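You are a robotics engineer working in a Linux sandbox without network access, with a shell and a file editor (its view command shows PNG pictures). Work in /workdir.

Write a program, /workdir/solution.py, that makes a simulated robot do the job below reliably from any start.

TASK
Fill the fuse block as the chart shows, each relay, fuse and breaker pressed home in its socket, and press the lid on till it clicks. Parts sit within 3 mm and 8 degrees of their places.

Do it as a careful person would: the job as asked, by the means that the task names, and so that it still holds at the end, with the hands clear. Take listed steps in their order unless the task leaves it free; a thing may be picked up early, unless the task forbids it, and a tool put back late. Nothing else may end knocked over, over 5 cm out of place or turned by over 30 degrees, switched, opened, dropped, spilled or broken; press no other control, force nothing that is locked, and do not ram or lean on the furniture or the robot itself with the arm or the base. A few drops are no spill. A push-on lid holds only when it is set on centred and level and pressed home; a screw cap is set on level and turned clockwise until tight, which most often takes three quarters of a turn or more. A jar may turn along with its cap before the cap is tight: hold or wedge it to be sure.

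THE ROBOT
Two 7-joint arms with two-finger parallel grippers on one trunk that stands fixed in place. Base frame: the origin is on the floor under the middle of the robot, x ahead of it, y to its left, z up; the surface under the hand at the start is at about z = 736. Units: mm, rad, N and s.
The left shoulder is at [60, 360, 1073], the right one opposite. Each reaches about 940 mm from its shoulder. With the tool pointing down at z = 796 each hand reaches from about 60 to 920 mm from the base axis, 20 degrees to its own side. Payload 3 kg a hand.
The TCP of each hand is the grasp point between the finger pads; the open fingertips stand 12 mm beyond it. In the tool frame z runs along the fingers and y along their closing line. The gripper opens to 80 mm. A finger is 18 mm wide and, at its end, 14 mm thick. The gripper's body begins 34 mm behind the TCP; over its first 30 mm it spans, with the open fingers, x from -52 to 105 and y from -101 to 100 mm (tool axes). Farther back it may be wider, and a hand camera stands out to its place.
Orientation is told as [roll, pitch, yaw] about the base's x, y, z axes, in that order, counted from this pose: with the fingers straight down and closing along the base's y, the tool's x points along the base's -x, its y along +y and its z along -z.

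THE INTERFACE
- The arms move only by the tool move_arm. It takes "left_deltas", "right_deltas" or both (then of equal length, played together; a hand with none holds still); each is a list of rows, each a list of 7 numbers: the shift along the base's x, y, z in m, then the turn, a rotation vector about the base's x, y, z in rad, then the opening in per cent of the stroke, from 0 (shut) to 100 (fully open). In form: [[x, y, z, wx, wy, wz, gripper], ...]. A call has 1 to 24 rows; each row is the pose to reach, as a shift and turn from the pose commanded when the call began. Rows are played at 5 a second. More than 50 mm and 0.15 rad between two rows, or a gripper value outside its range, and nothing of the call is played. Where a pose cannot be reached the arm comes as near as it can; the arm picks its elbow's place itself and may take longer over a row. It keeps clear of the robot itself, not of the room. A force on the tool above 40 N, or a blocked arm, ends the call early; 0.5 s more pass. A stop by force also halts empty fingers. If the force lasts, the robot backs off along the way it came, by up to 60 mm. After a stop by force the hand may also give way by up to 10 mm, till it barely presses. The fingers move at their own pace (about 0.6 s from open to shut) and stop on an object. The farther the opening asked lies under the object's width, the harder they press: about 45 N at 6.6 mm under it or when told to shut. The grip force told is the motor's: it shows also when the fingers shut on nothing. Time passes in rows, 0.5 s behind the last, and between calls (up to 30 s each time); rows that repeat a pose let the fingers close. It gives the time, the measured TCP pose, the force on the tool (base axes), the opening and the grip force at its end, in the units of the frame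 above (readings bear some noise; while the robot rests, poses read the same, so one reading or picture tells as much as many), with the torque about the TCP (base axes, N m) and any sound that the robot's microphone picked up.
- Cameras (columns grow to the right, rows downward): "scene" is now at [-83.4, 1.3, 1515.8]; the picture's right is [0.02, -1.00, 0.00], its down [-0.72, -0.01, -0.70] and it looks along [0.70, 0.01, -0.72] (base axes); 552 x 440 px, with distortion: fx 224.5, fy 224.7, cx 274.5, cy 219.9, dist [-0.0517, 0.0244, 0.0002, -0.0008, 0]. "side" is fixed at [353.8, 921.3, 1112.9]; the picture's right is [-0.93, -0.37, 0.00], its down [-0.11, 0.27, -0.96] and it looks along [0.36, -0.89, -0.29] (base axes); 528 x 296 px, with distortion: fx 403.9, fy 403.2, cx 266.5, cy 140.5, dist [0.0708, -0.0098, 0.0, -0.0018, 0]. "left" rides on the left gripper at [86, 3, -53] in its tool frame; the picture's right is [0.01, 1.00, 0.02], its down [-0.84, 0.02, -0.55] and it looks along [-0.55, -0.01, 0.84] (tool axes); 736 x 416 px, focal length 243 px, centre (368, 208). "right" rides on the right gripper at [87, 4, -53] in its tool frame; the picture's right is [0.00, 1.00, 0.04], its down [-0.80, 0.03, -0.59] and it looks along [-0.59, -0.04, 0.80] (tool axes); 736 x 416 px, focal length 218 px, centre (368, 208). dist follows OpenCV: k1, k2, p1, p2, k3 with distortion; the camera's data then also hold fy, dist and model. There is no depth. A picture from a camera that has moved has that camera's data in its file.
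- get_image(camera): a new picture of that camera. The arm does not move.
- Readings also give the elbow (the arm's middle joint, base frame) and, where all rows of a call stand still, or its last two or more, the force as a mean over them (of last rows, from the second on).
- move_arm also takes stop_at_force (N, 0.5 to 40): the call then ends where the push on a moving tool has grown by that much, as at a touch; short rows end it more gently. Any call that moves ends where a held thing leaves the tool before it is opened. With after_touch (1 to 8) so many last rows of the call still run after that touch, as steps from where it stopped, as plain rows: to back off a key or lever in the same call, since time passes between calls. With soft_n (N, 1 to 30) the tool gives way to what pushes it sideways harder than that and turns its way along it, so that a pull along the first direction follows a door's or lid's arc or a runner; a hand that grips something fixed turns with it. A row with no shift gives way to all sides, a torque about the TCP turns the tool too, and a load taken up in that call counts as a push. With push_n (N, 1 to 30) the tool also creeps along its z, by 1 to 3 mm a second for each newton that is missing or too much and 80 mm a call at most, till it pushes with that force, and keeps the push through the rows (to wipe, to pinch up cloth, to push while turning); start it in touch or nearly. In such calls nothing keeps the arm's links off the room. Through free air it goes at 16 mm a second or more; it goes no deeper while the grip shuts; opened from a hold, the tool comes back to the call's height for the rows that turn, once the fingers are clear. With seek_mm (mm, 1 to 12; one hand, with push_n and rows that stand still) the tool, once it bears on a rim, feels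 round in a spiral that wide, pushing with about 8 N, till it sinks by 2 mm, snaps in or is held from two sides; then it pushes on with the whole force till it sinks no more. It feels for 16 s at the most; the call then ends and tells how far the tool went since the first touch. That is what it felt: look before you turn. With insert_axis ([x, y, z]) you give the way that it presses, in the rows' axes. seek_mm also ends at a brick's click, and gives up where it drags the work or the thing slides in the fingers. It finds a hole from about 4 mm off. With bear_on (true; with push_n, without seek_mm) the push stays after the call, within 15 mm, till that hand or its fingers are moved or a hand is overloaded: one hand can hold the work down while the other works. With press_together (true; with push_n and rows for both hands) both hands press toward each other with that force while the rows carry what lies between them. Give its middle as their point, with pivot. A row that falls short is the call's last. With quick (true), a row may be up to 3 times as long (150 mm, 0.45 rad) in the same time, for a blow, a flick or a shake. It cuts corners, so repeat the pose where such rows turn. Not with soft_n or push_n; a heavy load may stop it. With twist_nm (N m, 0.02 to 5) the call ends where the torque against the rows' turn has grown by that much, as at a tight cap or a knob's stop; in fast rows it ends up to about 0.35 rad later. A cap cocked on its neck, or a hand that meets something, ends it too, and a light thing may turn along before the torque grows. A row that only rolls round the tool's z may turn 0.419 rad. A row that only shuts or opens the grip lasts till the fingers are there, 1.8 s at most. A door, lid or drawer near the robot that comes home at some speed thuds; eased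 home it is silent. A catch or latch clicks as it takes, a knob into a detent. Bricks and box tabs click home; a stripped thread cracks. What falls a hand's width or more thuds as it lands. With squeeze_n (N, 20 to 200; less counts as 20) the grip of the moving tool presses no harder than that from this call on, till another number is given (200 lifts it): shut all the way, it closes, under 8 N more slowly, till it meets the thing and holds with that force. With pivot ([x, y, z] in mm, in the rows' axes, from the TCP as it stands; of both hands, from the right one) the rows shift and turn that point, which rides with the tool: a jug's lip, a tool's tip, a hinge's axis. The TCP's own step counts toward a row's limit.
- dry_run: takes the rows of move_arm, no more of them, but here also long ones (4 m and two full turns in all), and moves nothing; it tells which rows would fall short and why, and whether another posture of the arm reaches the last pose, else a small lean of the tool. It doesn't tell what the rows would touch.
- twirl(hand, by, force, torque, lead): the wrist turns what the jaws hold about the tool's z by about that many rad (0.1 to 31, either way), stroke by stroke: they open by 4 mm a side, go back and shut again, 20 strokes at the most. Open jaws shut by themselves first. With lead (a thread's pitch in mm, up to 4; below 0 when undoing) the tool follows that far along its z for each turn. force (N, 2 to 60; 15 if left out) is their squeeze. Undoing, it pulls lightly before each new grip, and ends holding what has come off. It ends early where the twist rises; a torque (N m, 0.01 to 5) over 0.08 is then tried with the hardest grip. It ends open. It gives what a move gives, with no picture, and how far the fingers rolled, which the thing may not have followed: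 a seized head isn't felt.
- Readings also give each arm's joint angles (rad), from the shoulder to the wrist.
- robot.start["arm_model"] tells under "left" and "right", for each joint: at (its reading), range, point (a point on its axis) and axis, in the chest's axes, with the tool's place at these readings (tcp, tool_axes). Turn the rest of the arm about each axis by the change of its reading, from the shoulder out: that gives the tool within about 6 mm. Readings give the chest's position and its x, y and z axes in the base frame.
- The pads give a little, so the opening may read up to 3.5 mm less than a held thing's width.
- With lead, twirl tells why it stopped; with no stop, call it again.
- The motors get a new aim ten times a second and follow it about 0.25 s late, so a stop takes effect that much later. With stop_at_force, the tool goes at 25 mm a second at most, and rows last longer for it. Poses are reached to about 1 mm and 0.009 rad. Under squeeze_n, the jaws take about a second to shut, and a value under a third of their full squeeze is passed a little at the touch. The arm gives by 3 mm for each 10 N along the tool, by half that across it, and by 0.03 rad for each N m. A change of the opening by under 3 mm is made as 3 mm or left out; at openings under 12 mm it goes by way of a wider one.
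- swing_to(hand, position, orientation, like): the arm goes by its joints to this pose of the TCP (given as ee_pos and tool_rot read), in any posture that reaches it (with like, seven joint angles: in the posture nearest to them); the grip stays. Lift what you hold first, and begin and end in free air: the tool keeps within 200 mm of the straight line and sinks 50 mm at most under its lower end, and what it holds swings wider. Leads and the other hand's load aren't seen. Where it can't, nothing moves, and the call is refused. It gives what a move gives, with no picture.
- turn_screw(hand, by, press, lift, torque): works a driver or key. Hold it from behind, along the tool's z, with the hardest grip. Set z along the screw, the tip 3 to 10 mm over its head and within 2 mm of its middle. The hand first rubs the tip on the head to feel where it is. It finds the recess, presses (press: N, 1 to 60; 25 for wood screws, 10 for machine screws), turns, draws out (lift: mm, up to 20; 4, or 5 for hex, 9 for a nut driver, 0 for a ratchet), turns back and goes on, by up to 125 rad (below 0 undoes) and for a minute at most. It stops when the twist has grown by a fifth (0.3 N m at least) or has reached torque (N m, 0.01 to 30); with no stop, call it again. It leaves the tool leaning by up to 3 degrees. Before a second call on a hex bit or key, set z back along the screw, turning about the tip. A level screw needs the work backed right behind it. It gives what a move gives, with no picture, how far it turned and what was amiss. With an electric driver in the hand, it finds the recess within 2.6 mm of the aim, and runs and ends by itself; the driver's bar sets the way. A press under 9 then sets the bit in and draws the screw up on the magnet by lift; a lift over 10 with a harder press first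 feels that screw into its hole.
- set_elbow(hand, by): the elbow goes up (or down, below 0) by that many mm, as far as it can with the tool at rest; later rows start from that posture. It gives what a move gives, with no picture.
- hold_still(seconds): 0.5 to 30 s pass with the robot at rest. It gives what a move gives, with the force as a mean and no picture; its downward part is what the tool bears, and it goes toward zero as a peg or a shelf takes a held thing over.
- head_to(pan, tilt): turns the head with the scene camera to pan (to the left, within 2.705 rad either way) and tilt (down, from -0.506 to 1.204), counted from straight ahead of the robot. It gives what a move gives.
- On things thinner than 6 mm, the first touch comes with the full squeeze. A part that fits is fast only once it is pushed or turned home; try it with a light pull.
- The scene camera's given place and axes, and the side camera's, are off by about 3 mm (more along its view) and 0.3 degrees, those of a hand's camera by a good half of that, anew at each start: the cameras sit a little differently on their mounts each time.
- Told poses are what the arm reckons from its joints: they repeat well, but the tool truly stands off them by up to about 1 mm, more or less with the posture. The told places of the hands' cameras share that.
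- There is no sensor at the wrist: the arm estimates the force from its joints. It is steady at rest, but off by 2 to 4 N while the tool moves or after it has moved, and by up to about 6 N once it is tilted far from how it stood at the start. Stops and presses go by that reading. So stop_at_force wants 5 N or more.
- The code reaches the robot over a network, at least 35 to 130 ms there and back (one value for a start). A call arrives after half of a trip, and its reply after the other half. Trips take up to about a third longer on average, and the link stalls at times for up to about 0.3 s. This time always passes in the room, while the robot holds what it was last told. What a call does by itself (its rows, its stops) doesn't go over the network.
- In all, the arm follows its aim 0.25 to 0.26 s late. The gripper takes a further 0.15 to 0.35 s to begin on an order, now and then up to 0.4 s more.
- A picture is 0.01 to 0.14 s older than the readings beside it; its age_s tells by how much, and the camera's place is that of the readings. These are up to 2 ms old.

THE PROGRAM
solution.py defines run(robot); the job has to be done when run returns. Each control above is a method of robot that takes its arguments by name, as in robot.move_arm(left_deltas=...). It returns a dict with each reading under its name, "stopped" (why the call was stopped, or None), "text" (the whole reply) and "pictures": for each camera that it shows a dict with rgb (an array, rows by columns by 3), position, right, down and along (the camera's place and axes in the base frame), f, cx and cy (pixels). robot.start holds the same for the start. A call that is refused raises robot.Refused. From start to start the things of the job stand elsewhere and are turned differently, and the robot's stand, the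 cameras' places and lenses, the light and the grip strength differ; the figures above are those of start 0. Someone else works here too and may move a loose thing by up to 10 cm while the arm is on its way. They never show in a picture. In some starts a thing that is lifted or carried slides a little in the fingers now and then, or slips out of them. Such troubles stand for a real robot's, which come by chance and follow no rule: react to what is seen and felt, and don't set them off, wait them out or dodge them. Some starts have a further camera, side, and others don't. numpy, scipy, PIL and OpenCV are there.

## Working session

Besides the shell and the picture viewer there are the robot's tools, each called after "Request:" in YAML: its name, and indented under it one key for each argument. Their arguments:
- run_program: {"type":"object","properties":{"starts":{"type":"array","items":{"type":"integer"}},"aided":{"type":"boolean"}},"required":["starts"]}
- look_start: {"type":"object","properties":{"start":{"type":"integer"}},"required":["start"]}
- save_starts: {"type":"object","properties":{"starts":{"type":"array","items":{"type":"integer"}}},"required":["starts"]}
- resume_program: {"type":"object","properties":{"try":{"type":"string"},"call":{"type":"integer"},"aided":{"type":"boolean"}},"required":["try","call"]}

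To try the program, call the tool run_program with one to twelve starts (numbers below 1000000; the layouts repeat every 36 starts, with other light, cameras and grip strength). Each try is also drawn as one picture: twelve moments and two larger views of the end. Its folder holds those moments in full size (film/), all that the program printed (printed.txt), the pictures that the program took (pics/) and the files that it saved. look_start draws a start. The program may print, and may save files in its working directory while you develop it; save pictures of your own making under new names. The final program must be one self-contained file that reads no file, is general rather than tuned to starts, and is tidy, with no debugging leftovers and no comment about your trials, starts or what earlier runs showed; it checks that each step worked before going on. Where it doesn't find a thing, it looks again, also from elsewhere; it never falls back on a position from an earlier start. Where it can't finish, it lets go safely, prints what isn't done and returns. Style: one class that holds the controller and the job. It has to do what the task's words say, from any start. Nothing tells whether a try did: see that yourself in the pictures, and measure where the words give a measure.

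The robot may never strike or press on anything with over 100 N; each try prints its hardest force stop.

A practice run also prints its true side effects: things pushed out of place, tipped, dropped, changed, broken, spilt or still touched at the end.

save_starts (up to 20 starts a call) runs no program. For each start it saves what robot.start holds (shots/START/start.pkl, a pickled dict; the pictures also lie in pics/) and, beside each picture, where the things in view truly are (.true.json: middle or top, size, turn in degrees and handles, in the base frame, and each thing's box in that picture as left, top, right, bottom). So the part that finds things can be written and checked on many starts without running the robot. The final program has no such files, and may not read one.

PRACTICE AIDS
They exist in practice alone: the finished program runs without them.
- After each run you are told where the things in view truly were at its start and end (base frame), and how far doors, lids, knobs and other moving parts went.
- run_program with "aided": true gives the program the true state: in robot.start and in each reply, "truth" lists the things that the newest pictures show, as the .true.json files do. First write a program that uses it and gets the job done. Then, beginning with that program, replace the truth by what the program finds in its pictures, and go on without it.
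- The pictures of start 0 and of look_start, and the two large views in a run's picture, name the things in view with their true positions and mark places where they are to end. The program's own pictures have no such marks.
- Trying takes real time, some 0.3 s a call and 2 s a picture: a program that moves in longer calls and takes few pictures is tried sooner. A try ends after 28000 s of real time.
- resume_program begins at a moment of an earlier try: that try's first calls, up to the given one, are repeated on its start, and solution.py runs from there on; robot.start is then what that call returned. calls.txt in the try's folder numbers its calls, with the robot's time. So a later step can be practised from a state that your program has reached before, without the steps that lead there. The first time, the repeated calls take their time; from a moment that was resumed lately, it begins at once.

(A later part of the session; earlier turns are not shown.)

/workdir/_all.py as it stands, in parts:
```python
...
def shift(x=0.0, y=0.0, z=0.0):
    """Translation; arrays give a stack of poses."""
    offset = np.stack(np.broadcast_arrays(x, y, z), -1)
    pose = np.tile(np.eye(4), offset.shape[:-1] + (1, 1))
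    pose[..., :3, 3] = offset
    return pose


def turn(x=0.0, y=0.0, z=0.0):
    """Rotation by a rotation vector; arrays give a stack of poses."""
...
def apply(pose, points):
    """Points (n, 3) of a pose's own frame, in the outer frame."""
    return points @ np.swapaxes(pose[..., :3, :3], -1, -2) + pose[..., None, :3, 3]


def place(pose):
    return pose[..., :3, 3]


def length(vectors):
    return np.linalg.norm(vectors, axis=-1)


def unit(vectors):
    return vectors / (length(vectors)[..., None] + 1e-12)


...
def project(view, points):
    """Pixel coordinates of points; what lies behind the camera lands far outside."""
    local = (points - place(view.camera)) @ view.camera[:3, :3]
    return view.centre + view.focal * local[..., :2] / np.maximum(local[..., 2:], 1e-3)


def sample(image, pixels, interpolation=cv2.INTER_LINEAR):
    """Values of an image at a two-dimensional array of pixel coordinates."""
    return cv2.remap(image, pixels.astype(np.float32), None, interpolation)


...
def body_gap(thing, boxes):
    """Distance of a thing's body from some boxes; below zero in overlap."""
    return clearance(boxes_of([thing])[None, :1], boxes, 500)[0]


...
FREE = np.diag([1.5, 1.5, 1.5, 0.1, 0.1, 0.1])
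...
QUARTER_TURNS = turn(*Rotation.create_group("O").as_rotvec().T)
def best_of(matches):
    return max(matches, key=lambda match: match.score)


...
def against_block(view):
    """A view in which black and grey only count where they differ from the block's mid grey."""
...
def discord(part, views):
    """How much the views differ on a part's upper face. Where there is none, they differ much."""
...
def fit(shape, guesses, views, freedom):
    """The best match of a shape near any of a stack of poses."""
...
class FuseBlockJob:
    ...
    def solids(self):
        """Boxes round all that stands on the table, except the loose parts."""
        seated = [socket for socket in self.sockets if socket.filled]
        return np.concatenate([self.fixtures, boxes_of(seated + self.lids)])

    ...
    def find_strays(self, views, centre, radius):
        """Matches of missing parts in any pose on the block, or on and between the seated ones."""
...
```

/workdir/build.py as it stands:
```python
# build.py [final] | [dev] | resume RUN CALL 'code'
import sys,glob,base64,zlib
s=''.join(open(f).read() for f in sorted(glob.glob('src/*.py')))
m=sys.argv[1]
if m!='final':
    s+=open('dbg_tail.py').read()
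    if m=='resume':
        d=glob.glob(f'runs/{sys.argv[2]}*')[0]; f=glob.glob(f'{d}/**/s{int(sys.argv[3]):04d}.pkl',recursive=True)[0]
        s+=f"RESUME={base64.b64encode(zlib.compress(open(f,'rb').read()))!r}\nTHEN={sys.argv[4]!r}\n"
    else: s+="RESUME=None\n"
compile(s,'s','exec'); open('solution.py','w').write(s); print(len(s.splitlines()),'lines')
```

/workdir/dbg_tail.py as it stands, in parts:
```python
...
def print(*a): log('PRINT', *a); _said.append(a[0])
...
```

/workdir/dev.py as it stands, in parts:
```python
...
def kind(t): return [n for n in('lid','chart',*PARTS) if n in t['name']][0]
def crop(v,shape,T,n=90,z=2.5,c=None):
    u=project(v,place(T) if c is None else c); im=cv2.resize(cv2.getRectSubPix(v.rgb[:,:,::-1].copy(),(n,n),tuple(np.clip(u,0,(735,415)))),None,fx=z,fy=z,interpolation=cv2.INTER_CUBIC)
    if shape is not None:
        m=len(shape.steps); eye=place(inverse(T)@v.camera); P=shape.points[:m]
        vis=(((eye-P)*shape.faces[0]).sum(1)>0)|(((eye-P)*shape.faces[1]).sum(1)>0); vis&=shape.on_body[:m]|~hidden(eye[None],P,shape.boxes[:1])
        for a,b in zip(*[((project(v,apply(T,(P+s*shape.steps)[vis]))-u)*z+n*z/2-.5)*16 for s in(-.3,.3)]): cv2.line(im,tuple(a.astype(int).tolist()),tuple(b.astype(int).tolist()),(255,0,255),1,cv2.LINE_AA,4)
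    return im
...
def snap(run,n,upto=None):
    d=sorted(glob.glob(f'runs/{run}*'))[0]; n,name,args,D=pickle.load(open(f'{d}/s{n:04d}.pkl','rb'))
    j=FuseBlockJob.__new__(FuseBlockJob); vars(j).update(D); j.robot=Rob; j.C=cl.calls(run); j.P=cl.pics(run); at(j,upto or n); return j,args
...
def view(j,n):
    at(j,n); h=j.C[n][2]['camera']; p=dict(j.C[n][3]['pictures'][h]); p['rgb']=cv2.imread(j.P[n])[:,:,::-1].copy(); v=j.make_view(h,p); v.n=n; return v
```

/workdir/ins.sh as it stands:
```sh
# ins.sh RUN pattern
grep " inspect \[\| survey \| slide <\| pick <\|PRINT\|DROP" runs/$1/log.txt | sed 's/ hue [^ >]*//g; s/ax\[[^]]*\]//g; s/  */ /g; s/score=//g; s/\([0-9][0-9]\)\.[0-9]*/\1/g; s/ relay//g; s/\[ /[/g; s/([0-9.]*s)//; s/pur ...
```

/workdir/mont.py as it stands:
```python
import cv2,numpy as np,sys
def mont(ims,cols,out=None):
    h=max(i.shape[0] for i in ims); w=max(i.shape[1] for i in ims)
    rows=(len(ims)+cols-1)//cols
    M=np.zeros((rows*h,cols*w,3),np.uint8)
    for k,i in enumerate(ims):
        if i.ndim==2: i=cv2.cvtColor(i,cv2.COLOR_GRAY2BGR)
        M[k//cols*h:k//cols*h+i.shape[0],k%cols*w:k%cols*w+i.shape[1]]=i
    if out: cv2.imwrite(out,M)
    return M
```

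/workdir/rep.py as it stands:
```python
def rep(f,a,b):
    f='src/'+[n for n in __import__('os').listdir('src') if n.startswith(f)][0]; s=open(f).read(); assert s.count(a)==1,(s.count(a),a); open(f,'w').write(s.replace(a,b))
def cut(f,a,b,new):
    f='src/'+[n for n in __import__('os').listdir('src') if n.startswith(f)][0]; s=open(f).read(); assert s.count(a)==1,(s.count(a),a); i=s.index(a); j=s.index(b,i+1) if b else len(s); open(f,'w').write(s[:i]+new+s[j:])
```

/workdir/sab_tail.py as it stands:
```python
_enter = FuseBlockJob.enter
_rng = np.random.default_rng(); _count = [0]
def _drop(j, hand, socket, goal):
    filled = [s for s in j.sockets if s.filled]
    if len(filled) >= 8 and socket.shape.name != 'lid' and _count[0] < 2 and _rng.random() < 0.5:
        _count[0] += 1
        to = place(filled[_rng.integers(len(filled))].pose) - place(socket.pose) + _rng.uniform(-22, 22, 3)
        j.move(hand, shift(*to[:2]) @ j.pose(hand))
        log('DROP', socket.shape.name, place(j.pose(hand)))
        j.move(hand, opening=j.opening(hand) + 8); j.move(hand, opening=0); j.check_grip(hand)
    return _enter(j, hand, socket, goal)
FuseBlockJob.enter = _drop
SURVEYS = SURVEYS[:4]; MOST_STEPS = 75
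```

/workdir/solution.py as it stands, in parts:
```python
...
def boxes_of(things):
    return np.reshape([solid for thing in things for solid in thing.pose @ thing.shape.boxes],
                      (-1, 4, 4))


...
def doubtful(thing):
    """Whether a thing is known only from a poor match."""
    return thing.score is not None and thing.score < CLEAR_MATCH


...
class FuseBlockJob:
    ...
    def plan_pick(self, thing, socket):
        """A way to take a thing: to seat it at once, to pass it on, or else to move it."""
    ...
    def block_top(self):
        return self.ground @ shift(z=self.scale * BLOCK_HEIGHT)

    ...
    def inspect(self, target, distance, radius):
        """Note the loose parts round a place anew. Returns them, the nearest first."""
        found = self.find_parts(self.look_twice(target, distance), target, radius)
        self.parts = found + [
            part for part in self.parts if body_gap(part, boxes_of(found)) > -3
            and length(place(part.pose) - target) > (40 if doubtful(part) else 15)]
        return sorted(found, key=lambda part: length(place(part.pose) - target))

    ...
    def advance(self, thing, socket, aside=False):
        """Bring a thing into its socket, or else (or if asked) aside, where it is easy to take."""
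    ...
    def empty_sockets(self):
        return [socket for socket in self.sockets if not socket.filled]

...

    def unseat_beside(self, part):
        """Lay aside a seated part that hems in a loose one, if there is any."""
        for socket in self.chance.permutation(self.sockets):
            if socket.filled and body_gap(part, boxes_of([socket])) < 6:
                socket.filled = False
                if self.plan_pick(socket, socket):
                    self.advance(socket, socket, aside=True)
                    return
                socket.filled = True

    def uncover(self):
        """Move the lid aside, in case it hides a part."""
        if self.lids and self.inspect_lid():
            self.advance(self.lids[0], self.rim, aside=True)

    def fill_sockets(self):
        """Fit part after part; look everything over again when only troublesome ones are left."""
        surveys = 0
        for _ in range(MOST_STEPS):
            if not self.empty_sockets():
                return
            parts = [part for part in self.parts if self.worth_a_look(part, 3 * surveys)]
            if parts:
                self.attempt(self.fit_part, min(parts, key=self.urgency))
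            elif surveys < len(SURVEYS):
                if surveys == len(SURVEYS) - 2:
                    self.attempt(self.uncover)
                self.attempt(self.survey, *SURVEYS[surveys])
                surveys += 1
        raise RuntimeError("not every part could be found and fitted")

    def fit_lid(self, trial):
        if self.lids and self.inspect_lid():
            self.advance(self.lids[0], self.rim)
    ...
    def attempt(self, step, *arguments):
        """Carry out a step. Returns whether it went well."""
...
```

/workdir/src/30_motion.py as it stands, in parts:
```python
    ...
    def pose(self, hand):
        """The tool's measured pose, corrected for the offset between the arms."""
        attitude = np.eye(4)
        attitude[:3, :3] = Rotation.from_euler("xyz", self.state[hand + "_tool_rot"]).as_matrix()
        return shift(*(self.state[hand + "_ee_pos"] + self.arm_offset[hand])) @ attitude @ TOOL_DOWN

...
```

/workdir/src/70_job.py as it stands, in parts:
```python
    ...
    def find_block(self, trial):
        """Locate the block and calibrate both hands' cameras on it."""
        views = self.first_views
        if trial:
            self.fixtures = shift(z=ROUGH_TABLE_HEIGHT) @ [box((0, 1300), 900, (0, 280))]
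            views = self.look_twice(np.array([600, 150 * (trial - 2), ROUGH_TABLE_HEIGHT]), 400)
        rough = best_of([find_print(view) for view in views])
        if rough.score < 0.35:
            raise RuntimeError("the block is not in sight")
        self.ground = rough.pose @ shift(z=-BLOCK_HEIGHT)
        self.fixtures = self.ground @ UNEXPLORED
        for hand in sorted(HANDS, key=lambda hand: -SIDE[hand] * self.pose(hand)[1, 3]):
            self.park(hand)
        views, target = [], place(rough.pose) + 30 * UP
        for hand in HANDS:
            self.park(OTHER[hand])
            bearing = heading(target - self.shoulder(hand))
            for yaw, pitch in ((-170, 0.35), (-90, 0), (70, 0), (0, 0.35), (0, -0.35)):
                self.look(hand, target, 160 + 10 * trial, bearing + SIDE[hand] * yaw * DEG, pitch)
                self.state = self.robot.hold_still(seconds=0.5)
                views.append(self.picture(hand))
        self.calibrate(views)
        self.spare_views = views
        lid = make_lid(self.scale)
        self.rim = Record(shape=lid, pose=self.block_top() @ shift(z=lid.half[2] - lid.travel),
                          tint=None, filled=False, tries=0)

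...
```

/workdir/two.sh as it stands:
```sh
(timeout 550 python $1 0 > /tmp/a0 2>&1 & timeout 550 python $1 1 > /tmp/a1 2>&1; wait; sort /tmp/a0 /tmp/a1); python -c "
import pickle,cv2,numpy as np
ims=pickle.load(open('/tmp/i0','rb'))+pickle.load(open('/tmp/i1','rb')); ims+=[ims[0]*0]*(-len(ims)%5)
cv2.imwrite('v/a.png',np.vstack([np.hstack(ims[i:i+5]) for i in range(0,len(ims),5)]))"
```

Request:
run_program:
  starts: [16,9,23,29,33,34,12]
  aided: true

```text
start 16: the program ran to its end; ended at 2099 s after 1027 calls; force stops 0; side effects: none; picture: runs/031_start16/film.png
truly, at the start (base frame, mm): large relay middle [426.0, 346.0, 759.0], turned 22.0 degrees; large relay middle [721.0, 349.0, 759.0], turned -163.0 degrees; large relay middle [807.0, 171.0, 759.0], turned 109.0 degrees; small relay middle [386.0, 401.0, 753.0], turned 1.0 degrees; small relay middle [552.0, 513.0, 753.0], turned -69.0 degrees; small relay middle [549.0, 63.0, 753.0], turned -127.0 degrees; small relay middle [578.0, -4.0, 753.0], turned -50.0 degrees; red fuse middle [488.0, 58.0, 749.0], turned -139.0 degrees; green fuse middle [668.0, 240.0, 750.0], turned -79.0 degrees; blue fuse middle [848.0, -33.0, 749.0], turned -3.0 degrees; circuit breaker middle [527.0, 167.0, 750.0], turned -140.0 degrees; yellow fuse middle [862.0, 43.0, 749.0], turned -28.0 degrees; orange fuse middle [781.0, -295.0, 749.0], turned 21.0 degrees; green fuse middle [590.0, -187.0, 749.0], turned -108.0 degrees; circuit breaker middle [826.0, 105.0, 750.0], turned 4.0 degrees; fuse block lid middle [916.0, -184.0, 774.0], turned 8.0 degrees
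truly, at the end (base frame, mm): large relay middle [605.0, 169.0, 797.0], turned 101.0 degrees; large relay middle [651.0, 177.0, 797.0], turned -80.0 degrees; large relay middle [697.0, 185.0, 798.0], turned -79.0 degrees; small relay middle [612.0, 118.0, 798.0], turned 101.0 degrees; small relay middle [645.0, 124.0, 798.0], turned 101.0 degrees; small relay middle [677.0, 130.0, 797.0], turned 101.0 degrees; small relay middle [709.0, 136.0, 797.0], turned 101.0 degrees; red fuse middle [720.0, 79.0, 794.0], turned 101.0 degrees; green fuse middle [664.0, 17.0, 795.0], turned 101.0 degrees; blue fuse middle [655.0, 67.0, 794.0], turned 101.0 degrees; circuit breaker middle [623.0, 62.0, 797.0], turned 101.0 degrees; yellow fuse middle [729.0, 29.0, 794.0], turned 101.0 degrees; orange fuse middle [697.0, 23.0, 795.0], turned 101.0 degrees; green fuse middle [687.0, 73.0, 794.0], turned 101.0 degrees; circuit breaker middle [674.0, 176.0, 805.0], turned -84.0 degrees; fuse block lid middle [916.0, -184.0, 774.0], turned 8.0 degrees
2 tor[..., 0])
                      ~~~~~~^^^^^^^^
TypeError: 'NoneType' object is not subscriptable

start 9: the program ran to its end; ended at 2057 s after 1009 calls; force stops 0; side effects: none; picture: runs/031_start9/film.png
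truly, at the start (base frame, mm): large relay middle [471.0, 304.0, 755.0], turned -117.0 degrees; large relay middle [753.0, 244.0, 755.0], turned 141.0 degrees; large relay middle [613.0, 240.0, 755.0], turned -87.0 degrees; small relay middle [556.0, 405.0, 749.0], turned -88.0 degrees; small relay middle [516.0, 162.0, 749.0], turned -44.0 degrees; small relay middle [817.0, 170.0, 749.0], turned -45.0 degrees; small relay middle [659.0, 269.0, 749.0], turned -92.0 degrees; red fuse middle [579.0, 179.0, 745.0], turned -29.0 degrees; green fuse middle [805.0, 38.0, 745.0], turned 90.0 degrees; blue fuse middle [594.0, -269.0, 745.0], turned -42.0 degrees; circuit breaker middle [592.0, 3.0, 747.0], turned -29.0 degrees; yellow fuse middle [430.0, 93.0, 745.0], turned 76.0 degrees; orange fuse middle [494.0, -39.0, 745.0], turned -35.0 degrees; green fuse middle [471.0, 27.0, 745.0], turned 47.0 degrees; circuit breaker middle [499.0, 88.0, 747.0], turned 69.0 degrees; fuse block lid middle [854.0, -169.0, 768.0], turned -172.0 degrees
truly, at the end (base frame, mm): large relay middle [636.0, 182.0, 789.0], turned 88.0 degrees; large relay middle [719.0, 180.0, 788.0], turned -92.0 degrees; large relay middle [678.0, 181.0, 788.0], turned -92.0 degrees; small relay middle [633.0, 138.0, 789.0], turned 88.0 degrees; small relay middle [661.0, 137.0, 788.0], turned 88.0 degrees; small relay middle [690.0, 136.0, 788.0], turned 88.0 degrees; small relay middle [719.0, 135.0, 788.0], turned 88.0 degrees; red fuse middle [718.0, 84.0, 785.0], turned 88.0 degrees; green fuse middle [689.0, 85.0, 785.0], turned 88.0 degrees; blue fuse middle [660.0, 86.0, 785.0], turned -92.0 degrees; circuit breaker middle [631.0, 87.0, 788.0], turned 88.0 degrees; yellow fuse middle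 [716.0, 40.0, 785.0], turned 88.0 degrees; orange fuse middle [687.0, 40.0, 785.0], turned 88.0 degrees; green fuse middle [659.0, 42.0, 785.0], turned 88.0 degrees; circuit breaker middle [630.0, 42.0, 788.0], turned 88.0 degrees; fuse block lid middle [854.0, -169.0, 768.0], turned -172.0 degrees
4 tor[..., 0])
                      ~~~~~~^^^^^^^^
TypeError: 'NoneType' object is not subscriptable

start 23: the program ran to its end; ended at 1781 s after 871 calls; force stops 0; side effects: none; picture: runs/031_start23/film.png
truly, at the start (base frame, mm): large relay middle [822.0, 130.0, 761.0], turned 24.0 degrees; large relay middle [520.0, 473.0, 761.0], turned -166.0 degrees; large relay middle [879.0, 83.0, 761.0], turned 99.0 degrees; small relay middle [681.0, 205.0, 759.0], turned -89.0 degrees; small relay middle [544.0, 336.0, 754.0], turned 9.0 degrees; small relay middle [905.0, 292.0, 754.0], turned -88.0 degrees; small relay middle [794.0, 242.0, 754.0], turned -20.0 degrees; red fuse middle [567.0, 65.0, 751.0], turned -153.0 degrees; green fuse middle [490.0, 157.0, 751.0], turned 60.0 degrees; blue fuse middle [568.0, 10.0, 751.0], turned -74.0 degrees; circuit breaker middle [498.0, 46.0, 752.0], turned 5.0 degrees; yellow fuse middle [810.0, 4.0, 751.0], turned 87.0 degrees; orange fuse middle [792.0, 68.0, 751.0], turned 116.0 degrees; green fuse middle [563.0, 166.0, 751.0], turned 78.0 degrees; circuit breaker middle [432.0, -2.0, 752.0], turned -10.0 degrees; fuse block lid middle [848.0, -257.0, 775.0], turned 34.0 degrees
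truly, at the end (base frame, mm): large relay middle [736.0, 154.0, 795.0], turned -97.0 degrees; large relay middle [650.0, 165.0, 795.0], turned -97.0 degrees; large relay middle [693.0, 160.0, 795.0], turned -97.0 degrees; small relay middle [642.0, 119.0, 796.0], turned -97.0 degrees; small relay middle [672.0, 115.0, 796.0], turned 83.0 degrees; small relay middle [702.0, 111.0, 796.0], turned 83.0 degrees; small relay middle [733.0, 107.0, 797.0], turned 83.0 degrees; red fuse middle [725.0, 54.0, 793.0], turned 82.0 degrees; green fuse middle [659.0, 16.0, 793.0], turned 82.0 degrees; blue fuse middle [665.0, 62.0, 793.0], turned 82.0 degrees; circuit breaker middle [720.0, 82.0, 803.0], turned -6.0 degrees; yellow fuse middle [719.0, 8.0, 793.0], turned 82.0 degrees; orange fuse middle [689.0, 11.0, 793.0], turned 82.0 degrees; green fuse middle [695.0, 58.0, 793.0], turned 82.0 degrees; circuit breaker middle [635.0, 66.0, 796.0], turned 83.0 degrees; fuse block lid middle [848.0, -257.0, 775.0], turned 34.0 degrees
2 tor[..., 0])
                      ~~~~~~^^^^^^^^
TypeError: 'NoneType' object is not subscriptable

start 29: the program ran to its end; ended at 2187 s after 1063 calls; force stops 0; side effects: none; picture: runs/031_start29/film.png
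truly, at the start (base frame, mm): large relay middle [510.0, 209.0, 756.0], turned 150.0 degrees; large relay middle [728.0, 331.0, 756.0], turned -151.0 degrees; large relay middle [661.0, 326.0, 760.0], turned 95.0 degrees; small relay middle [709.0, 536.0, 750.0], turned -131.0 degrees; small relay middle [736.0, 404.0, 750.0], turned -38.0 degrees; small relay middle [800.0, 406.0, 750.0], turned 80.0 degrees; small relay middle [400.0, 323.0, 750.0], turned 131.0 degrees; red fuse middle [574.0, -156.0, 746.0], turned 67.0 degrees; green fuse middle [516.0, 39.0, 746.0], turned -76.0 degrees; blue fuse middle [548.0, 146.0, 746.0], turned -57.0 degrees; circuit breaker middle [469.0, -158.0, 748.0], turned -19.0 degrees; yellow fuse middle [622.0, 62.0, 746.0], turned 85.0 degrees; orange fuse middle [581.0, -228.0, 746.0], turned -35.0 degrees; green fuse middle [565.0, 76.0, 746.0], turned -11.0 degrees; circuit breaker middle [745.0, -242.0, 748.0], turned 173.0 degrees; fuse block lid middle [770.0, -53.0, 771.0], turned 93.0 degrees
truly, at the end (base frame, mm): large relay middle [624.0, 260.0, 792.0], turned 94.0 degrees; large relay middle [713.0, 266.0, 792.0], turned -86.0 degrees; large relay middle [669.0, 263.0, 792.0], turned -86.0 degrees; small relay middle [657.0, 213.0, 792.0], turned 94.0 degrees; small relay middle [720.0, 218.0, 793.0], turned 94.0 degrees; small relay middle [688.0, 216.0, 794.0], turned 94.0 degrees; small relay middle [626.0, 211.0, 793.0], turned 94.0 degrees; red fuse middle [723.0, 163.0, 790.0], turned 94.0 degrees; green fuse middle [664.0, 111.0, 790.0], turned 94.0 degrees; blue fuse middle [660.0, 159.0, 790.0], turned 94.0 degrees; circuit breaker middle [629.0, 157.0, 792.0], turned 94.0 degrees; yellow fuse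 middle [726.0, 115.0, 789.0], turned 94.0 degrees; orange fuse middle [695.0, 113.0, 790.0], turned 94.0 degrees; green fuse middle [692.0, 161.0, 789.0], turned 94.0 degrees; circuit breaker middle [673.0, 120.0, 800.0], turned 92.0 degrees; fuse block lid middle [770.0, -53.0, 771.0], turned 93.0 degrees
5 tor[..., 0])
                      ~~~~~~^^^^^^^^
TypeError: 'NoneType' object is not subscriptable

start 33: the program ran to its end; ended at 1883 s after 958 calls; force stops 0; side effects: none; picture: runs/031_start33/film.png
truly, at the start (base frame, mm): large relay middle [584.0, 218.0, 764.0], turned -9.0 degrees; large relay middle [836.0, 71.0, 764.0], turned -31.0 degrees; large relay middle [848.0, -6.0, 764.0], turned -18.0 degrees; small relay middle [556.0, 25.0, 757.0], turned -109.0 degrees; small relay middle [522.0, 104.0, 757.0], turned -35.0 degrees; small relay middle [852.0, 156.0, 757.0], turned 13.0 degrees; small relay middle [613.0, 1.0, 757.0], turned 70.0 degrees; red fuse middle [514.0, -307.0, 753.0], turned -111.0 degrees; green fuse middle [866.0, -104.0, 753.0], turned 92.0 degrees; blue fuse middle [604.0, -147.0, 753.0], turned 33.0 degrees; circuit breaker middle [449.0, -96.0, 755.0], turned 124.0 degrees; yellow fuse middle [671.0, -469.0, 753.0], turned 165.0 degrees; orange fuse middle [592.0, -87.0, 753.0], turned -142.0 degrees; green fuse middle [767.0, 138.0, 753.0], turned 87.0 degrees; circuit breaker middle [810.0, -425.0, 755.0], turned 34.0 degrees; fuse block lid middle [815.0, -267.0, 778.0], turned -88.0 degrees
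truly, at the end (base frame, mm): large relay middle [672.0, 37.0, 799.0], turned -90.0 degrees; large relay middle [341.0, 188.0, 764.0], turned 118.0 degrees; large relay middle [761.0, 37.0, 800.0], turned -90.0 degrees; small relay middle [670.0, -12.0, 800.0], turned 90.0 degrees; small relay middle [701.0, -11.0, 802.0], turned 90.0 degrees; small relay middle [733.0, -12.0, 800.0], turned 90.0 degrees; small relay middle [763.0, -11.0, 800.0], turned 90.0 degrees; red fuse middle [764.0, -66.0, 797.0], turned 90.0 degrees; green fuse middle [818.0, -147.0, 753.0], turned 87.0 degrees; blue fuse middle [701.0, -67.0, 798.0], turned 90.0 degrees; circuit breaker middle [669.0, -66.0, 800.0], turned 90.0 degrees; yellow fuse middle [764.0, -115.0, 797.0], turned 90.0 degrees; orange fuse middle [732.0, -115.0, 797.0], turned 90.0 degrees; green fuse middle [732.0, -66.0, 797.0], turned 90.0 degrees; circuit breaker middle [855.0, -123.0, 755.0], turned 46.0 degrees; fuse block lid middle [815.0, -269.0, 778.0], turned -88.0 degrees
6 tor[..., 0])
                      ~~~~~~^^^^^^^^
TypeError: 'NoneType' object is not subscriptable

start 34: the program ran to its end; ended at 2063 s after 985 calls; force stops 0; side effects: none; picture: runs/031_start34/film.png
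truly, at the start (base frame, mm): large relay middle [799.0, 111.0, 763.0], turned 107.0 degrees; large relay middle [821.0, 373.0, 763.0], turned -8.0 degrees; large relay middle [601.0, 216.0, 763.0], turned 132.0 degrees; small relay middle [816.0, 220.0, 756.0], turned 163.0 degrees; small relay middle [533.0, -68.0, 756.0], turned 7.0 degrees; small relay middle [729.0, 236.0, 773.0], turned -175.0 degrees; small relay middle [623.0, -131.0, 756.0], turned -163.0 degrees; red fuse middle [668.0, -143.0, 753.0], turned 76.0 degrees; green fuse middle [539.0, -323.0, 753.0], turned 67.0 degrees; blue fuse middle [899.0, -233.0, 753.0], turned -108.0 degrees; circuit breaker middle [897.0, -62.0, 754.0], turned -92.0 degrees; yellow fuse middle [514.0, -128.0, 753.0], turned -89.0 degrees; orange fuse middle [756.0, -221.0, 753.0], turned -136.0 degrees; green fuse middle [822.0, -164.0, 753.0], turned -22.0 degrees; circuit breaker middle [591.0, 1.0, 754.0], turned 120.0 degrees; fuse block lid middle [866.0, -379.0, 776.0], turned 110.0 degrees
truly, at the end (base frame, mm): large relay middle [771.0, 44.0, 796.0], turned -96.0 degrees; large relay middle [688.0, 52.0, 797.0], turned 84.0 degrees; large relay middle [729.0, 48.0, 796.0], turned 84.0 degrees; small relay middle [739.0, 2.0, 797.0], turned 84.0 degrees; small relay middle [711.0, 4.0, 797.0], turned 84.0 degrees; small relay middle [681.0, 7.0, 797.0], turned 84.0 degrees; small relay middle [769.0, -1.0, 796.0], turned -95.0 degrees; red fuse middle [764.0, -52.0, 794.0], turned 84.0 degrees; green fuse middle [734.0, -23.0, 799.0], turned 85.0 degrees; blue fuse middle [705.0, -47.0, 794.0], turned 84.0 degrees; circuit breaker middle [676.0, -44.0, 796.0], turned 84.0 degrees; yellow fuse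 middle [759.0, -98.0, 794.0], turned -96.0 degrees; orange fuse middle [730.0, -95.0, 794.0], turned 84.0 degrees; green fuse middle [734.0, -50.0, 794.0], turned 84.0 degrees; circuit breaker middle [671.0, -89.0, 796.0], turned 84.0 degrees; fuse block lid middle [866.0, -379.0, 776.0], turned 110.0 degrees
2 tor[..., 0])
                      ~~~~~~^^^^^^^^
TypeError: 'NoneType' object is not subscriptable

start 12: the program ran to its end; ended at 1822 s after 889 calls; force stops 0; side effects: none; picture: runs/031_start12/film.png
truly, at the start (base frame, mm): large relay middle [439.0, 116.0, 754.0], turned -47.0 degrees; large relay middle [732.0, 211.0, 754.0], turned -65.0 degrees; large relay middle [395.0, 278.0, 754.0], turned -62.0 degrees; small relay middle [428.0, 218.0, 748.0], turned -5.0 degrees; small relay middle [545.0, 152.0, 748.0], turned -83.0 degrees; small relay middle [469.0, -94.0, 748.0], turned 117.0 degrees; small relay middle [652.0, 265.0, 748.0], turned 20.0 degrees; red fuse middle [775.0, -344.0, 744.0], turned -53.0 degrees; green fuse middle [465.0, -9.0, 744.0], turned -7.0 degrees; blue fuse middle [647.0, -284.0, 744.0], turned -165.0 degrees; circuit breaker middle [624.0, 199.0, 746.0], turned -163.0 degrees; yellow fuse middle [412.0, -77.0, 744.0], turned -154.0 degrees; orange fuse middle [417.0, 11.0, 744.0], turned -56.0 degrees; green fuse middle [377.0, -278.0, 744.0], turned 117.0 degrees; circuit breaker middle [719.0, 52.0, 746.0], turned 164.0 degrees; fuse block lid middle [743.0, -200.0, 767.0], turned 105.0 degrees
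truly, at the end (base frame, mm): large relay middle [597.0, 94.0, 787.0], turned -86.0 degrees; large relay middle [638.0, 97.0, 787.0], turned -86.0 degrees; large relay middle [556.0, 91.0, 786.0], turned -86.0 degrees; small relay middle [557.0, 47.0, 787.0], turned 94.0 degrees; small relay middle [643.0, 53.0, 787.0], turned 94.0 degrees; small relay middle [586.0, 48.0, 787.0], turned 94.0 degrees; small relay middle [615.0, 50.0, 787.0], turned 94.0 degrees; red fuse middle [647.0, 2.0, 784.0], turned 94.0 degrees; green fuse middle [618.0, 1.0, 784.0], turned 94.0 degrees; blue fuse middle [538.0, 89.0, 793.0], turned 2.0 degrees; circuit breaker middle [561.0, -4.0, 787.0], turned 94.0 degrees; yellow fuse middle [650.0, -42.0, 784.0], turned 94.0 degrees; orange fuse middle [621.0, -44.0, 784.0], turned 94.0 degrees; green fuse middle [592.0, -46.0, 785.0], turned -86.0 degrees; circuit breaker middle [564.0, -48.0, 787.0], turned -86.0 degrees; fuse block lid middle [743.0, -200.0, 767.0], turned 105.0 degrees
5 tor[..., 0])
                      ~~~~~~^^^^^^^^
TypeError: 'NoneType' object is not subscriptable
```

```bash
cd /workdir && python - <<'E'
from rep import *
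rep('70','tint=None, filled','tint=np.zeros(2), filled')
E
python build.py dev; for s in 16 23 29 34 12; do echo == $s; awk '/DROP/{f=1} f' runs/031_start$s/log.txt | grep "DROP\| inspect \[.* \(79\|8[0-4]\)[0-9.]* *\] \|survey [0-9]\|pick <[a-z ]*\[[^]]* \(79\|8[0-4]\)[0-9.]* *\]\|slide <[a-z ]*\[[^]]* \(79\|8[0-4]\)[0-9.]* *\]\|PRINT" | sed 's/ hue [^ >]*//g; s/  */ /g; s/score=//g; s/purpose=//; s/PRINT Setback: /      /; s/\.[0-9]\([] ]\)/\1/g; s/ ax\[[^]]*\]//g' | cut -c1-140 | head -16; done
```

```text
1726 lines
== 16
DROP small relay [694. 139 884]
      the small relay slipped out of the right hand.
 1037 #543 inspect [694 140 806] 155 50 -> [<fuse [728 162 828] 0.35>] (17.2s)
 1046 #548 inspect [694 140 806] 260 170 -> [<fuse [742 161. 769] 0.40>, <fuse [751 108 760] 0.31>, <small relay [611 102 798] 0.52> +5] (48
 1068 #552 inspect [611 102 798] 155 50 -> [<small relay [611. 102 797] 0.69>] (21.2s)
 1101 #556 slide <small relay [611. 102 797] 0.69> <left [612 102. 817] z[0.02, -0.0, -1] slide[-108 -20 0. ] slide>
 1142 #563 inspect [503 82 797] 155 50 -> [] (0.6s)
 1145 #567 inspect [503 82 797] 260 170 -> [<small relay [566 46 752] 0.62>] (25.4s)
DROP breaker [705 152. 880]
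      the breaker slipped out of the left hand.
 1554 #766 inspect [705 151 806] 170 50 -> [<fuse [740 159 769] 0.35>] (6.2s)
 1562 #771 inspect [705 151 806] 260 170 -> [<breaker [671 184 810. ] 0.43>, <fuse [739 159 769] 0.41>, <fuse [751 102 760] 0.35> +5] (29.8s
 1873 #917 inspect [671 184 810. ] 155 50 -> [] (2.9s)
 1882 #921 inspect [622 193 808] 155 50 -> [<fuse [674 218 769] 0.40>] (3.0s)
 1899 #933 inspect [ 925. -227 805] 155 50 -> [] (5.1s)
 2031 #1002 survey 300 0
== 23
DROP small relay [721 52 881. ]
      the small relay slipped out of the right hand.
 1327 #670 inspect [721 52 810. ] 155 50 -> [<small relay [704 60 816] 0.55>] (22.7s)
 1335 #675 pick <small relay [704 60 816] 0.55> <left [711 59 819] z[-0.08, 0.0, -1] move width=22.00 play=13>
DROP breaker [702 73 877]
      the breaker slipped out of the right hand.
 1519 #764 inspect [702 73 810. ] 170 50 -> [] (15.1s)
 1527 #769 inspect [702 73 810. ] 260 170 -> [] (20.8s)
 1699 #839 survey 300 0
 1737 #861 inspect [623. 2 833] 155 50 -> [] (1.2s)
== 29
DROP breaker [740 180 875]
      the breaker slipped out of the left hand.
 1255 #670 inspect [740 181 805] 155 50 -> [<fuse [752 191 766] 0.39>, <fuse [750 228. 766] 0.44>] (17.1s)
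 1259 #674 inspect [740 181 805] 260 170 -> [<fuse [753 184 766] 0.35>, <fuse [750 234 766] 0.47>, <breaker [802 215 748] 0.58> +2] (41.0s)
DROP breaker [673 163 875]
      the breaker slipped out of the right hand.
 1433 #730 inspect [673 163 805] 155 50 -> [] (14.0s)
 1442 #735 inspect [673 163 805] 260 170 -> [<large relay [721 192 814] 0.31>, <fuse [720 67. 747. ] 0.32>, <fuse [695 299. 766] 0.36> +1] (
      the large relay slipped out of the right hand.
      the large relay slipped out of the right hand.
 1666 #833 inspect [669 259 792] 155 50 -> [] (13.8s)
 1727 #857 inspect [720 67. 747. ] 155 50 -> [<large relay [710 38 800] 0.33>] (8.6s)
 1741 #863 inspect [629 265. 797] 155 50 -> [<fuse [645 312 754. ] 0.30>] (13.4s)
 1867 #920 inspect [710 38 800] 155 50 -> [<large relay [712 64. 766] 0.46>, <fuse [765 56 766] 0.37>] (6.8s)
 1946 #955 inspect [721 192 814] 170 50 -> [] (15.6s)
 2080 #1018 survey 300 0
== 34
DROP fuse [767 17. 874]
      the fuse slipped out of the right hand.
 1083 #547 inspect [767. 17 811] 155 50 -> [] (15.3s)
 1093 #552 inspect [767. 17 811] 260 170 -> [<breaker [731 190 771] 0.33>] (28.2s)
DROP fuse [733 -76 872]
      the fuse slipped out of the left hand.
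 1240 #609 inspect [733 -76 811] 155 50 -> [<large relay [761 -58 825] 0.37>] (15.7s)
 1250 #614 inspect [733 -76 811] 260 170 -> [<fuse [739 -25 803] 0.45>, <fuse [ 735 -174. 753] 0.86>] (25.6s)
 1621 #790 inspect [739 -25 803] 155 50 -> [<fuse [740. -25 802] 0.53>] (5.0s)
 1624 #794 slide <fuse [740. -25 802] 0.53> <right [738 -23 820] z[-0.03, 0.04, -1] slide[-149 15 0. ] slide>
 1653 #802 inspect [590 -10 802] 155 50 -> [] (0.6s)
 1656 #806 inspect [590 -10 802] 260 170 -> [<fuse [721 -46 817] 0.32>] (4.4s)
 1660 #810 inspect [721 -46 817] 155 50 -> [<fuse [743 -23 799] 0.63>] (6.5s)
 1667 #814 slide <fuse [743 -23 799] 0.63> <right [746. -23 816] z[0.04, -0.0, -1] slide[-49 5. 0. ] slide>
 1690 #820 inspect [694 -18 799] 155 50 -> [<fuse [741 -24 806. ] 0.37>] (2.4s)
 1693 #824 inspect [694 -18 799] 260 170 -> [<fuse [742 -21 801. ] 0.53>] (9.0s)
== 12
DROP fuse [544 -11 863. ]
      the fuse slipped out of the left hand.
 1062 #541 inspect [544 -11 802] 155 50 -> [<large relay [580 -2 808] 0.31>] (13.4s)
 1068 #546 inspect [544 -11 802] 260 170 -> [<large relay [579 -4. 814] 0.35>, <small relay [719. 57 753] 0.45>] (30.6s)
DROP fuse [628 45 863]
      the fuse slipped out of the left hand.
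 1194 #594 inspect [629 45 802] 155 50 -> [<fuse [625 47 801] 0.54>] (16.6s)
 1198 #598 pick <fuse [625 47 801] 0.54> <left [629 47 807] z[-0.51, 0.01, -0.86] move width=26.90 play=6>
 1371 #677 inspect [617 -36 800] 155 50 -> [<large relay [590 -7 796] 0.39>] (15.3s)
 1378 #682 inspect [590 -7 796] 155 50 -> [<large relay [587 -2 794] 0.33>] (16.3s)
      the large relay does not go in.
 1585 #780 survey 300 0
      the breaker slipped out of the right hand.
```

```bash
cd /workdir && cat > t41.py <<'E'
from dev import *
ims=[]
for run,c in (('031_start16',(674,176,805)),('031_start23',(720,82,803)),('031_start29',(673,120,800)),('031_start34',(734,-23,799)),('031_start12',(538,89,793))):
    S=sorted(glob.glob(f'runs/{run}/s*.pkl')); j,_=snap(run,int(S[-1][-8:-4]))
    c=np.array(c,float); best=[]
    for n in sorted(j.P):
        if not any('centre' in t and length(c-t['centre'])<3 for t in j.C[n][3]['truth']): continue
        p=j.C[n][3]['pictures'][j.C[n][2]['camera']]; d=c-p['position']
        if unit(d)@p['along']>0.7 and unit(d)@p['down']<0.12 and length(d)>110: best.append((length(d)/unit(d)[2]**2,n,unit(d)))
    best.sort(key=lambda b:b[0]); sel=[]
    for b in best:
        if all(length(b[2]-s[2])>0.3 for s in sel): sel.append(b)
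    row=[crop(view(j,b[1]),None,None,120,2,c) for b in sel[:2]]; print([b[1] for b in sel[:2]]); row+=[np.zeros((240,240,3),np.uint8)]*(2-len(row)); ims.append(np.vstack(row))
cv2.imwrite('v/a.png',np.hstack(ims))
E
python t41.py
```

```text
[927, 929]
[767, 828]
[733, 861]
[933, 898]
[770, 788]
```

View /workdir/v/a.png

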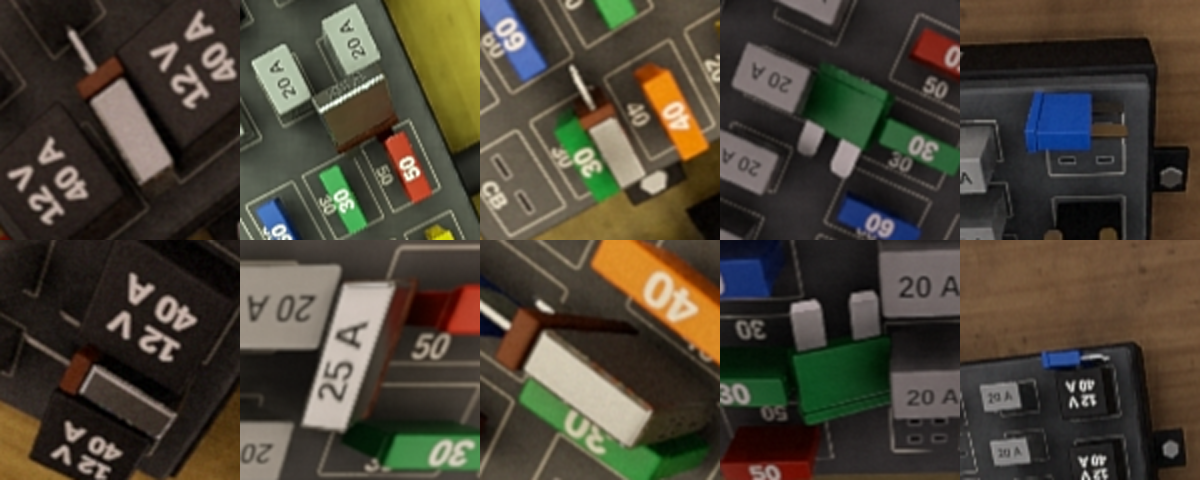

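```bash
cd /workdir && awk '/survey 300/{f=1} f' runs/031_start12/log.txt | grep -v "attempt\|push\|^ *$" | sed 's/ hue [^ >]*//g; s/  */ /g; s/score=//g; s/purpose=//; s/\.[0-9]\([] ]\)/\1/g' | cut -c1-150 | head -14; cat > t42.py <<'E'
from dev import *
ims=[]
for run,c,ns in (('031_start16',(674,176,805),[927, 929]),('031_start23',(720,82,803),[767, 828]),('031_start29',(673,120,800),[733, 861]),('031_start34',(734,-23,799),[933, 898]),('031_start12',(538,89,793),[770, 788]),('030_start16',(684,157,805),[759,761]),('030_start16',(655,102,804),[759,761]))[int(sys.argv[1])::2]:
    S=sorted(glob.glob(f'runs/{run}/s*.pkl')); j,_=snap(run,int(S[-1][-8:-4])); c=np.array(c,float); V=[view(j,n) for n in ns]
    name=kind(min([t for t in j.C[ns[0]][3]['truth'] if 'centre' in t],key=lambda t:length(c-t['centre'])))
    sh=[s.shape for s in j.sockets if s.shape.name==name][0]
    F=sorted(j.find_strays(V,c,40),key=lambda m:-m.score)
    W=[against_block(v) for v in V]; G=shift(*c)@turn(*Rotation.random(6000,0).as_rotvec().T)@shift(z=sh.travel/2)
    m=fit(sh,G,W,FREE); m=best_of([m,fit(sh,m.pose@QUARTER_TURNS,W,FREE)])
    ins=apply(m.pose,sh.points[len(sh.steps):][:8])[None]
    print(run,name,[(f.shape.name[0],round(float(f.score),2),round(length(place(f.pose)-c))) for f in F[:3]],'best',round(m.score,2),'disc',round(discord(m,W),2),'gap',round(body_gap(m,j.solids()),1),'paint',np.mean([sample(w.paints[sh.paint],project(w,ins)) for w in W]).round(2))
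    ims.append(np.vstack([crop(v,sh,m.pose,110,1.8) for v in V]))
pickle.dump(ims,open(f'/tmp/i{sys.argv[1]}','wb'))
E
bash two.sh t42.py
```

```text
 1585 #780 survey 300 0
 1619 #801 find_lid [<n=782>, <n=784>, <n=786> +7] -> <lid [ 742 -199 760] ax[0.0, 0.0, 1] 0.41> (1.1s)
 <lid [ 742 -199 760] ax[0.0, 0.0, 1] 0.41>
 <breaker [720 57 745] ax[0.28, 0.96, -0.02] 0.51>
 1653 #805 find_lid [<n=803>, <n=805>] -> <lid [ 742 -200 760] ax[0.0, 0.0, 1] 0.50> (0.3s)
 1619 #801 inspect_lid -> True (0.7s)
 <lid [ 742 -200 760] ax[0.0, 0.0, 1] 0.50> ~fuse block lid d=[-0 -0 -6] tilt 0
 1653 #805 inspect [720 57 745] 170 50 -> [<breaker [720 57 745] ax[0.28, 0.96, -0.02] 0.71>] (2.6s)
 ~circuit breaker d=[ 0 -0 -0] tilt 91
 1663 #810 advance <breaker [720 57 745] ax[0.28, 0.96, -0.02] 0.71> <breaker [563 -48 791] ax[0.0, 0.0, 1]>
 1663 #810 slide <breaker [720 57 745] ax[0.28, 0.96, -0.02] 0.71> <left [721 56 762] z[0.01, -0.01, -1] slide[ 44 -22. 0. ] slide>
 1685 #816 inspect [765 35 745] 155 50 -> [<breaker [765 35 745] ax[0.29, 0.96, -0.02] 0.68>] (1.1s)
 ~circuit breaker d=[-0 -0 -0] tilt 91
 1690 #820 advance <breaker [765 35 745] ax[0.29, 0.96, -0.02] 0.68> <breaker [563 -48 791] ax[0.0, 0.0, 1]>
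030_start16 breaker [('f', 0.4, 41)] best 0.25 disc 0.07 gap -2.0 paint 0.58
030_start16 large relay [('l', 0.33, 5)] best 0.35 disc 0.02 gap -1.4 paint 1.0
031_start12 fuse [('f', 0.61, 7), ('f', 0.6, 6), ('f', 0.55, 7)] best 0.62 disc 0.03 gap -0.3 paint 0.95
031_start16 breaker [] best 0.25 disc 0.09 gap -0.9 paint 0.49
031_start23 breaker [] best 0.35 disc 0.16 gap -0.3 paint 0.45
031_start29 breaker [] best 0.24 disc 0.19 gap 0.2 paint 0.63
031_start34 fuse [('f', 0.6, 5), ('f', 0.6, 6), ('f', 0.58, 6)] best 0.67 disc 0.07 gap -1.1 paint 1.0
```

```bash
cd /workdir && cat > e18.py <<'E'
from rep import *
cut('70','    def unseat_beside','    def uncover','''    def unseat_beside(self, part):
        """Lay aside the seated parts that hem in a loose one."""
        for socket in self.sockets:
            if socket.filled and body_gap(part, boxes_of([socket])) < 6:
                socket.filled = False
                if self.plan_pick(socket, socket):
                    self.advance(socket, socket, aside=True)
                else:
                    socket.filled = True

    def search_block(self):
        """Look closely for parts that have fallen between the seated ones."""
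        for x, y in product((-35, 35), (-65, 0, 65)):
            self.inspect(place(self.block_top() @ shift(x, y, 20)), 155, 70)

''')
rep('70','''                self.attempt(self.survey, *SURVEYS[surveys])
                surveys += 1
''','''                self.attempt(self.survey, *SURVEYS[surveys])
                found = [part for part in self.parts if not doubtful(part)]
                if surveys and len(found) < len(self.empty_sockets()):
                    self.attempt(self.search_block)
                surveys += 1
''')
E
python e18.py; sed -i 's/^SURVEYS = .*/SURVEYS = SURVEYS[:4]; MOST_STEPS = 80/; s/socket.shape.name != .lid./socket.shape.name not in ("lid", "breaker")/' sab_tail.py; python build.py dev && timeout 500 python smoke.py 020_start6 250 | tail -1; grep "Traceback\|Error" /tmp/smoke/log.txt | cut -c1-100; cat sab_tail.py >> solution.py; tail -12 solution.py | head -4;  awk '/#824 /{f=1} f' runs/031_start34/log.txt | grep " inspect \|pick <\|slide <\|PRINT\|survey" | sed 's/ hue [^ >]*//g; s/  */ /g; s/score=//g; s/purpose=//; s/PRINT Setback: /      /; s/\.[0-9]\([] ]\)/\1/g; s/ ax\[[^]]*\]//g' | cut -c1-140 | head -30
```

```text
1734 lines
3 setbacks; Not in place:
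_rng = np.random.default_rng(); _count = [0]
def _drop(j, hand, socket, goal):
    filled = [s for s in j.sockets if s.filled]
    if len(filled) >= 8 and socket.shape.name not in ("lid", "breaker") and _count[0] < 2 and _rng.random() < 0.5:
 1693 #824 inspect [694 -18 799] 260 170 -> [<fuse [742 -21 801. ] 0.53>] (9.0s)
 1698 #828 inspect [731 190 771] 155 50 -> [] (2.2s)
 1715 #833 pick <small relay [768 -1 801]> <right [768 -1 817] z[0.17, -0.02, -0.98] seat width=21.40 play=6>
 1761 #854 inspect [742 -21 801. ] 185 50 -> [<fuse [742 -23 799] 0.63>] (6.9s)
 1766 #858 slide <fuse [742 -23 799] 0.63> <right [743 -23 815] z[0.01, 0.01, -1] slide[-109 11. 0. ] slide>
 1795 #865 inspect [633 -13 799] 155 50 -> [] (1.0s)
 1798 #869 inspect [633 -13 799] 260 170 -> [<fuse [735 -27 811] 0.38>, <small relay [506 42 756] 0.57>] (12.8s)
 1802 #873 inspect [506 42 756] 155 50 -> [<small relay [505 43. 756] 0.77>] (1.1s)
 1822 #878 pick <small relay [505 43. 756] 0.77> <left [517. 48 764] z[-0.15, -0.08, -0.98] pass width=21.40 play=13>
 1878 #909 survey 300 0
 1917 #931 inspect [739 -23 799] 155 50 -> [<fuse [739 -23 799] 0.63>] (5.6s)
 1950 #935 slide <fuse [739 -23 799] 0.63> <right [739 -23 815] z[0.01, 0.01, -1] slide[-149 15 0. ] slide>
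 1981 #943 inspect [590 -8 799] 170 50 -> [] (0.7s)
 1984 #947 inspect [590 -8 799] 260 170 -> [<fuse [731 -27 812] 0.39>] (4.5s)
 1988 #951 inspect [731 -27 812] 170 50 -> [<fuse [737 -23 799. ] 0.57>] (5.6s)
 1996 #955 slide <fuse [737 -23 799. ] 0.57> <right [736 -23 815. ] z[-0.01, -0.01, -1] slide[-49 5. 0. ] slide>
 2018 #961 inspect [686 -18 799. ] 170 50 -> [<fuse [737 -23. 800] 0.61>] (3.1s)
 2021 #965 slide <fuse [737 -23. 800] 0.61> <right [738 -23 816] z[0.01, 0.0, -1] slide[-49 5. 0. ] slide>
 2041 #971 inspect [687 -18 800] 170 50 -> [<fuse [737 -23 801] 0.61>] (1.5s)
 2044 #975 slide <fuse [737 -23 801] 0.61> <right [738 -23 817] z[0.02, -0.0, -1] slide[49 -5. 0. ] slide>
```

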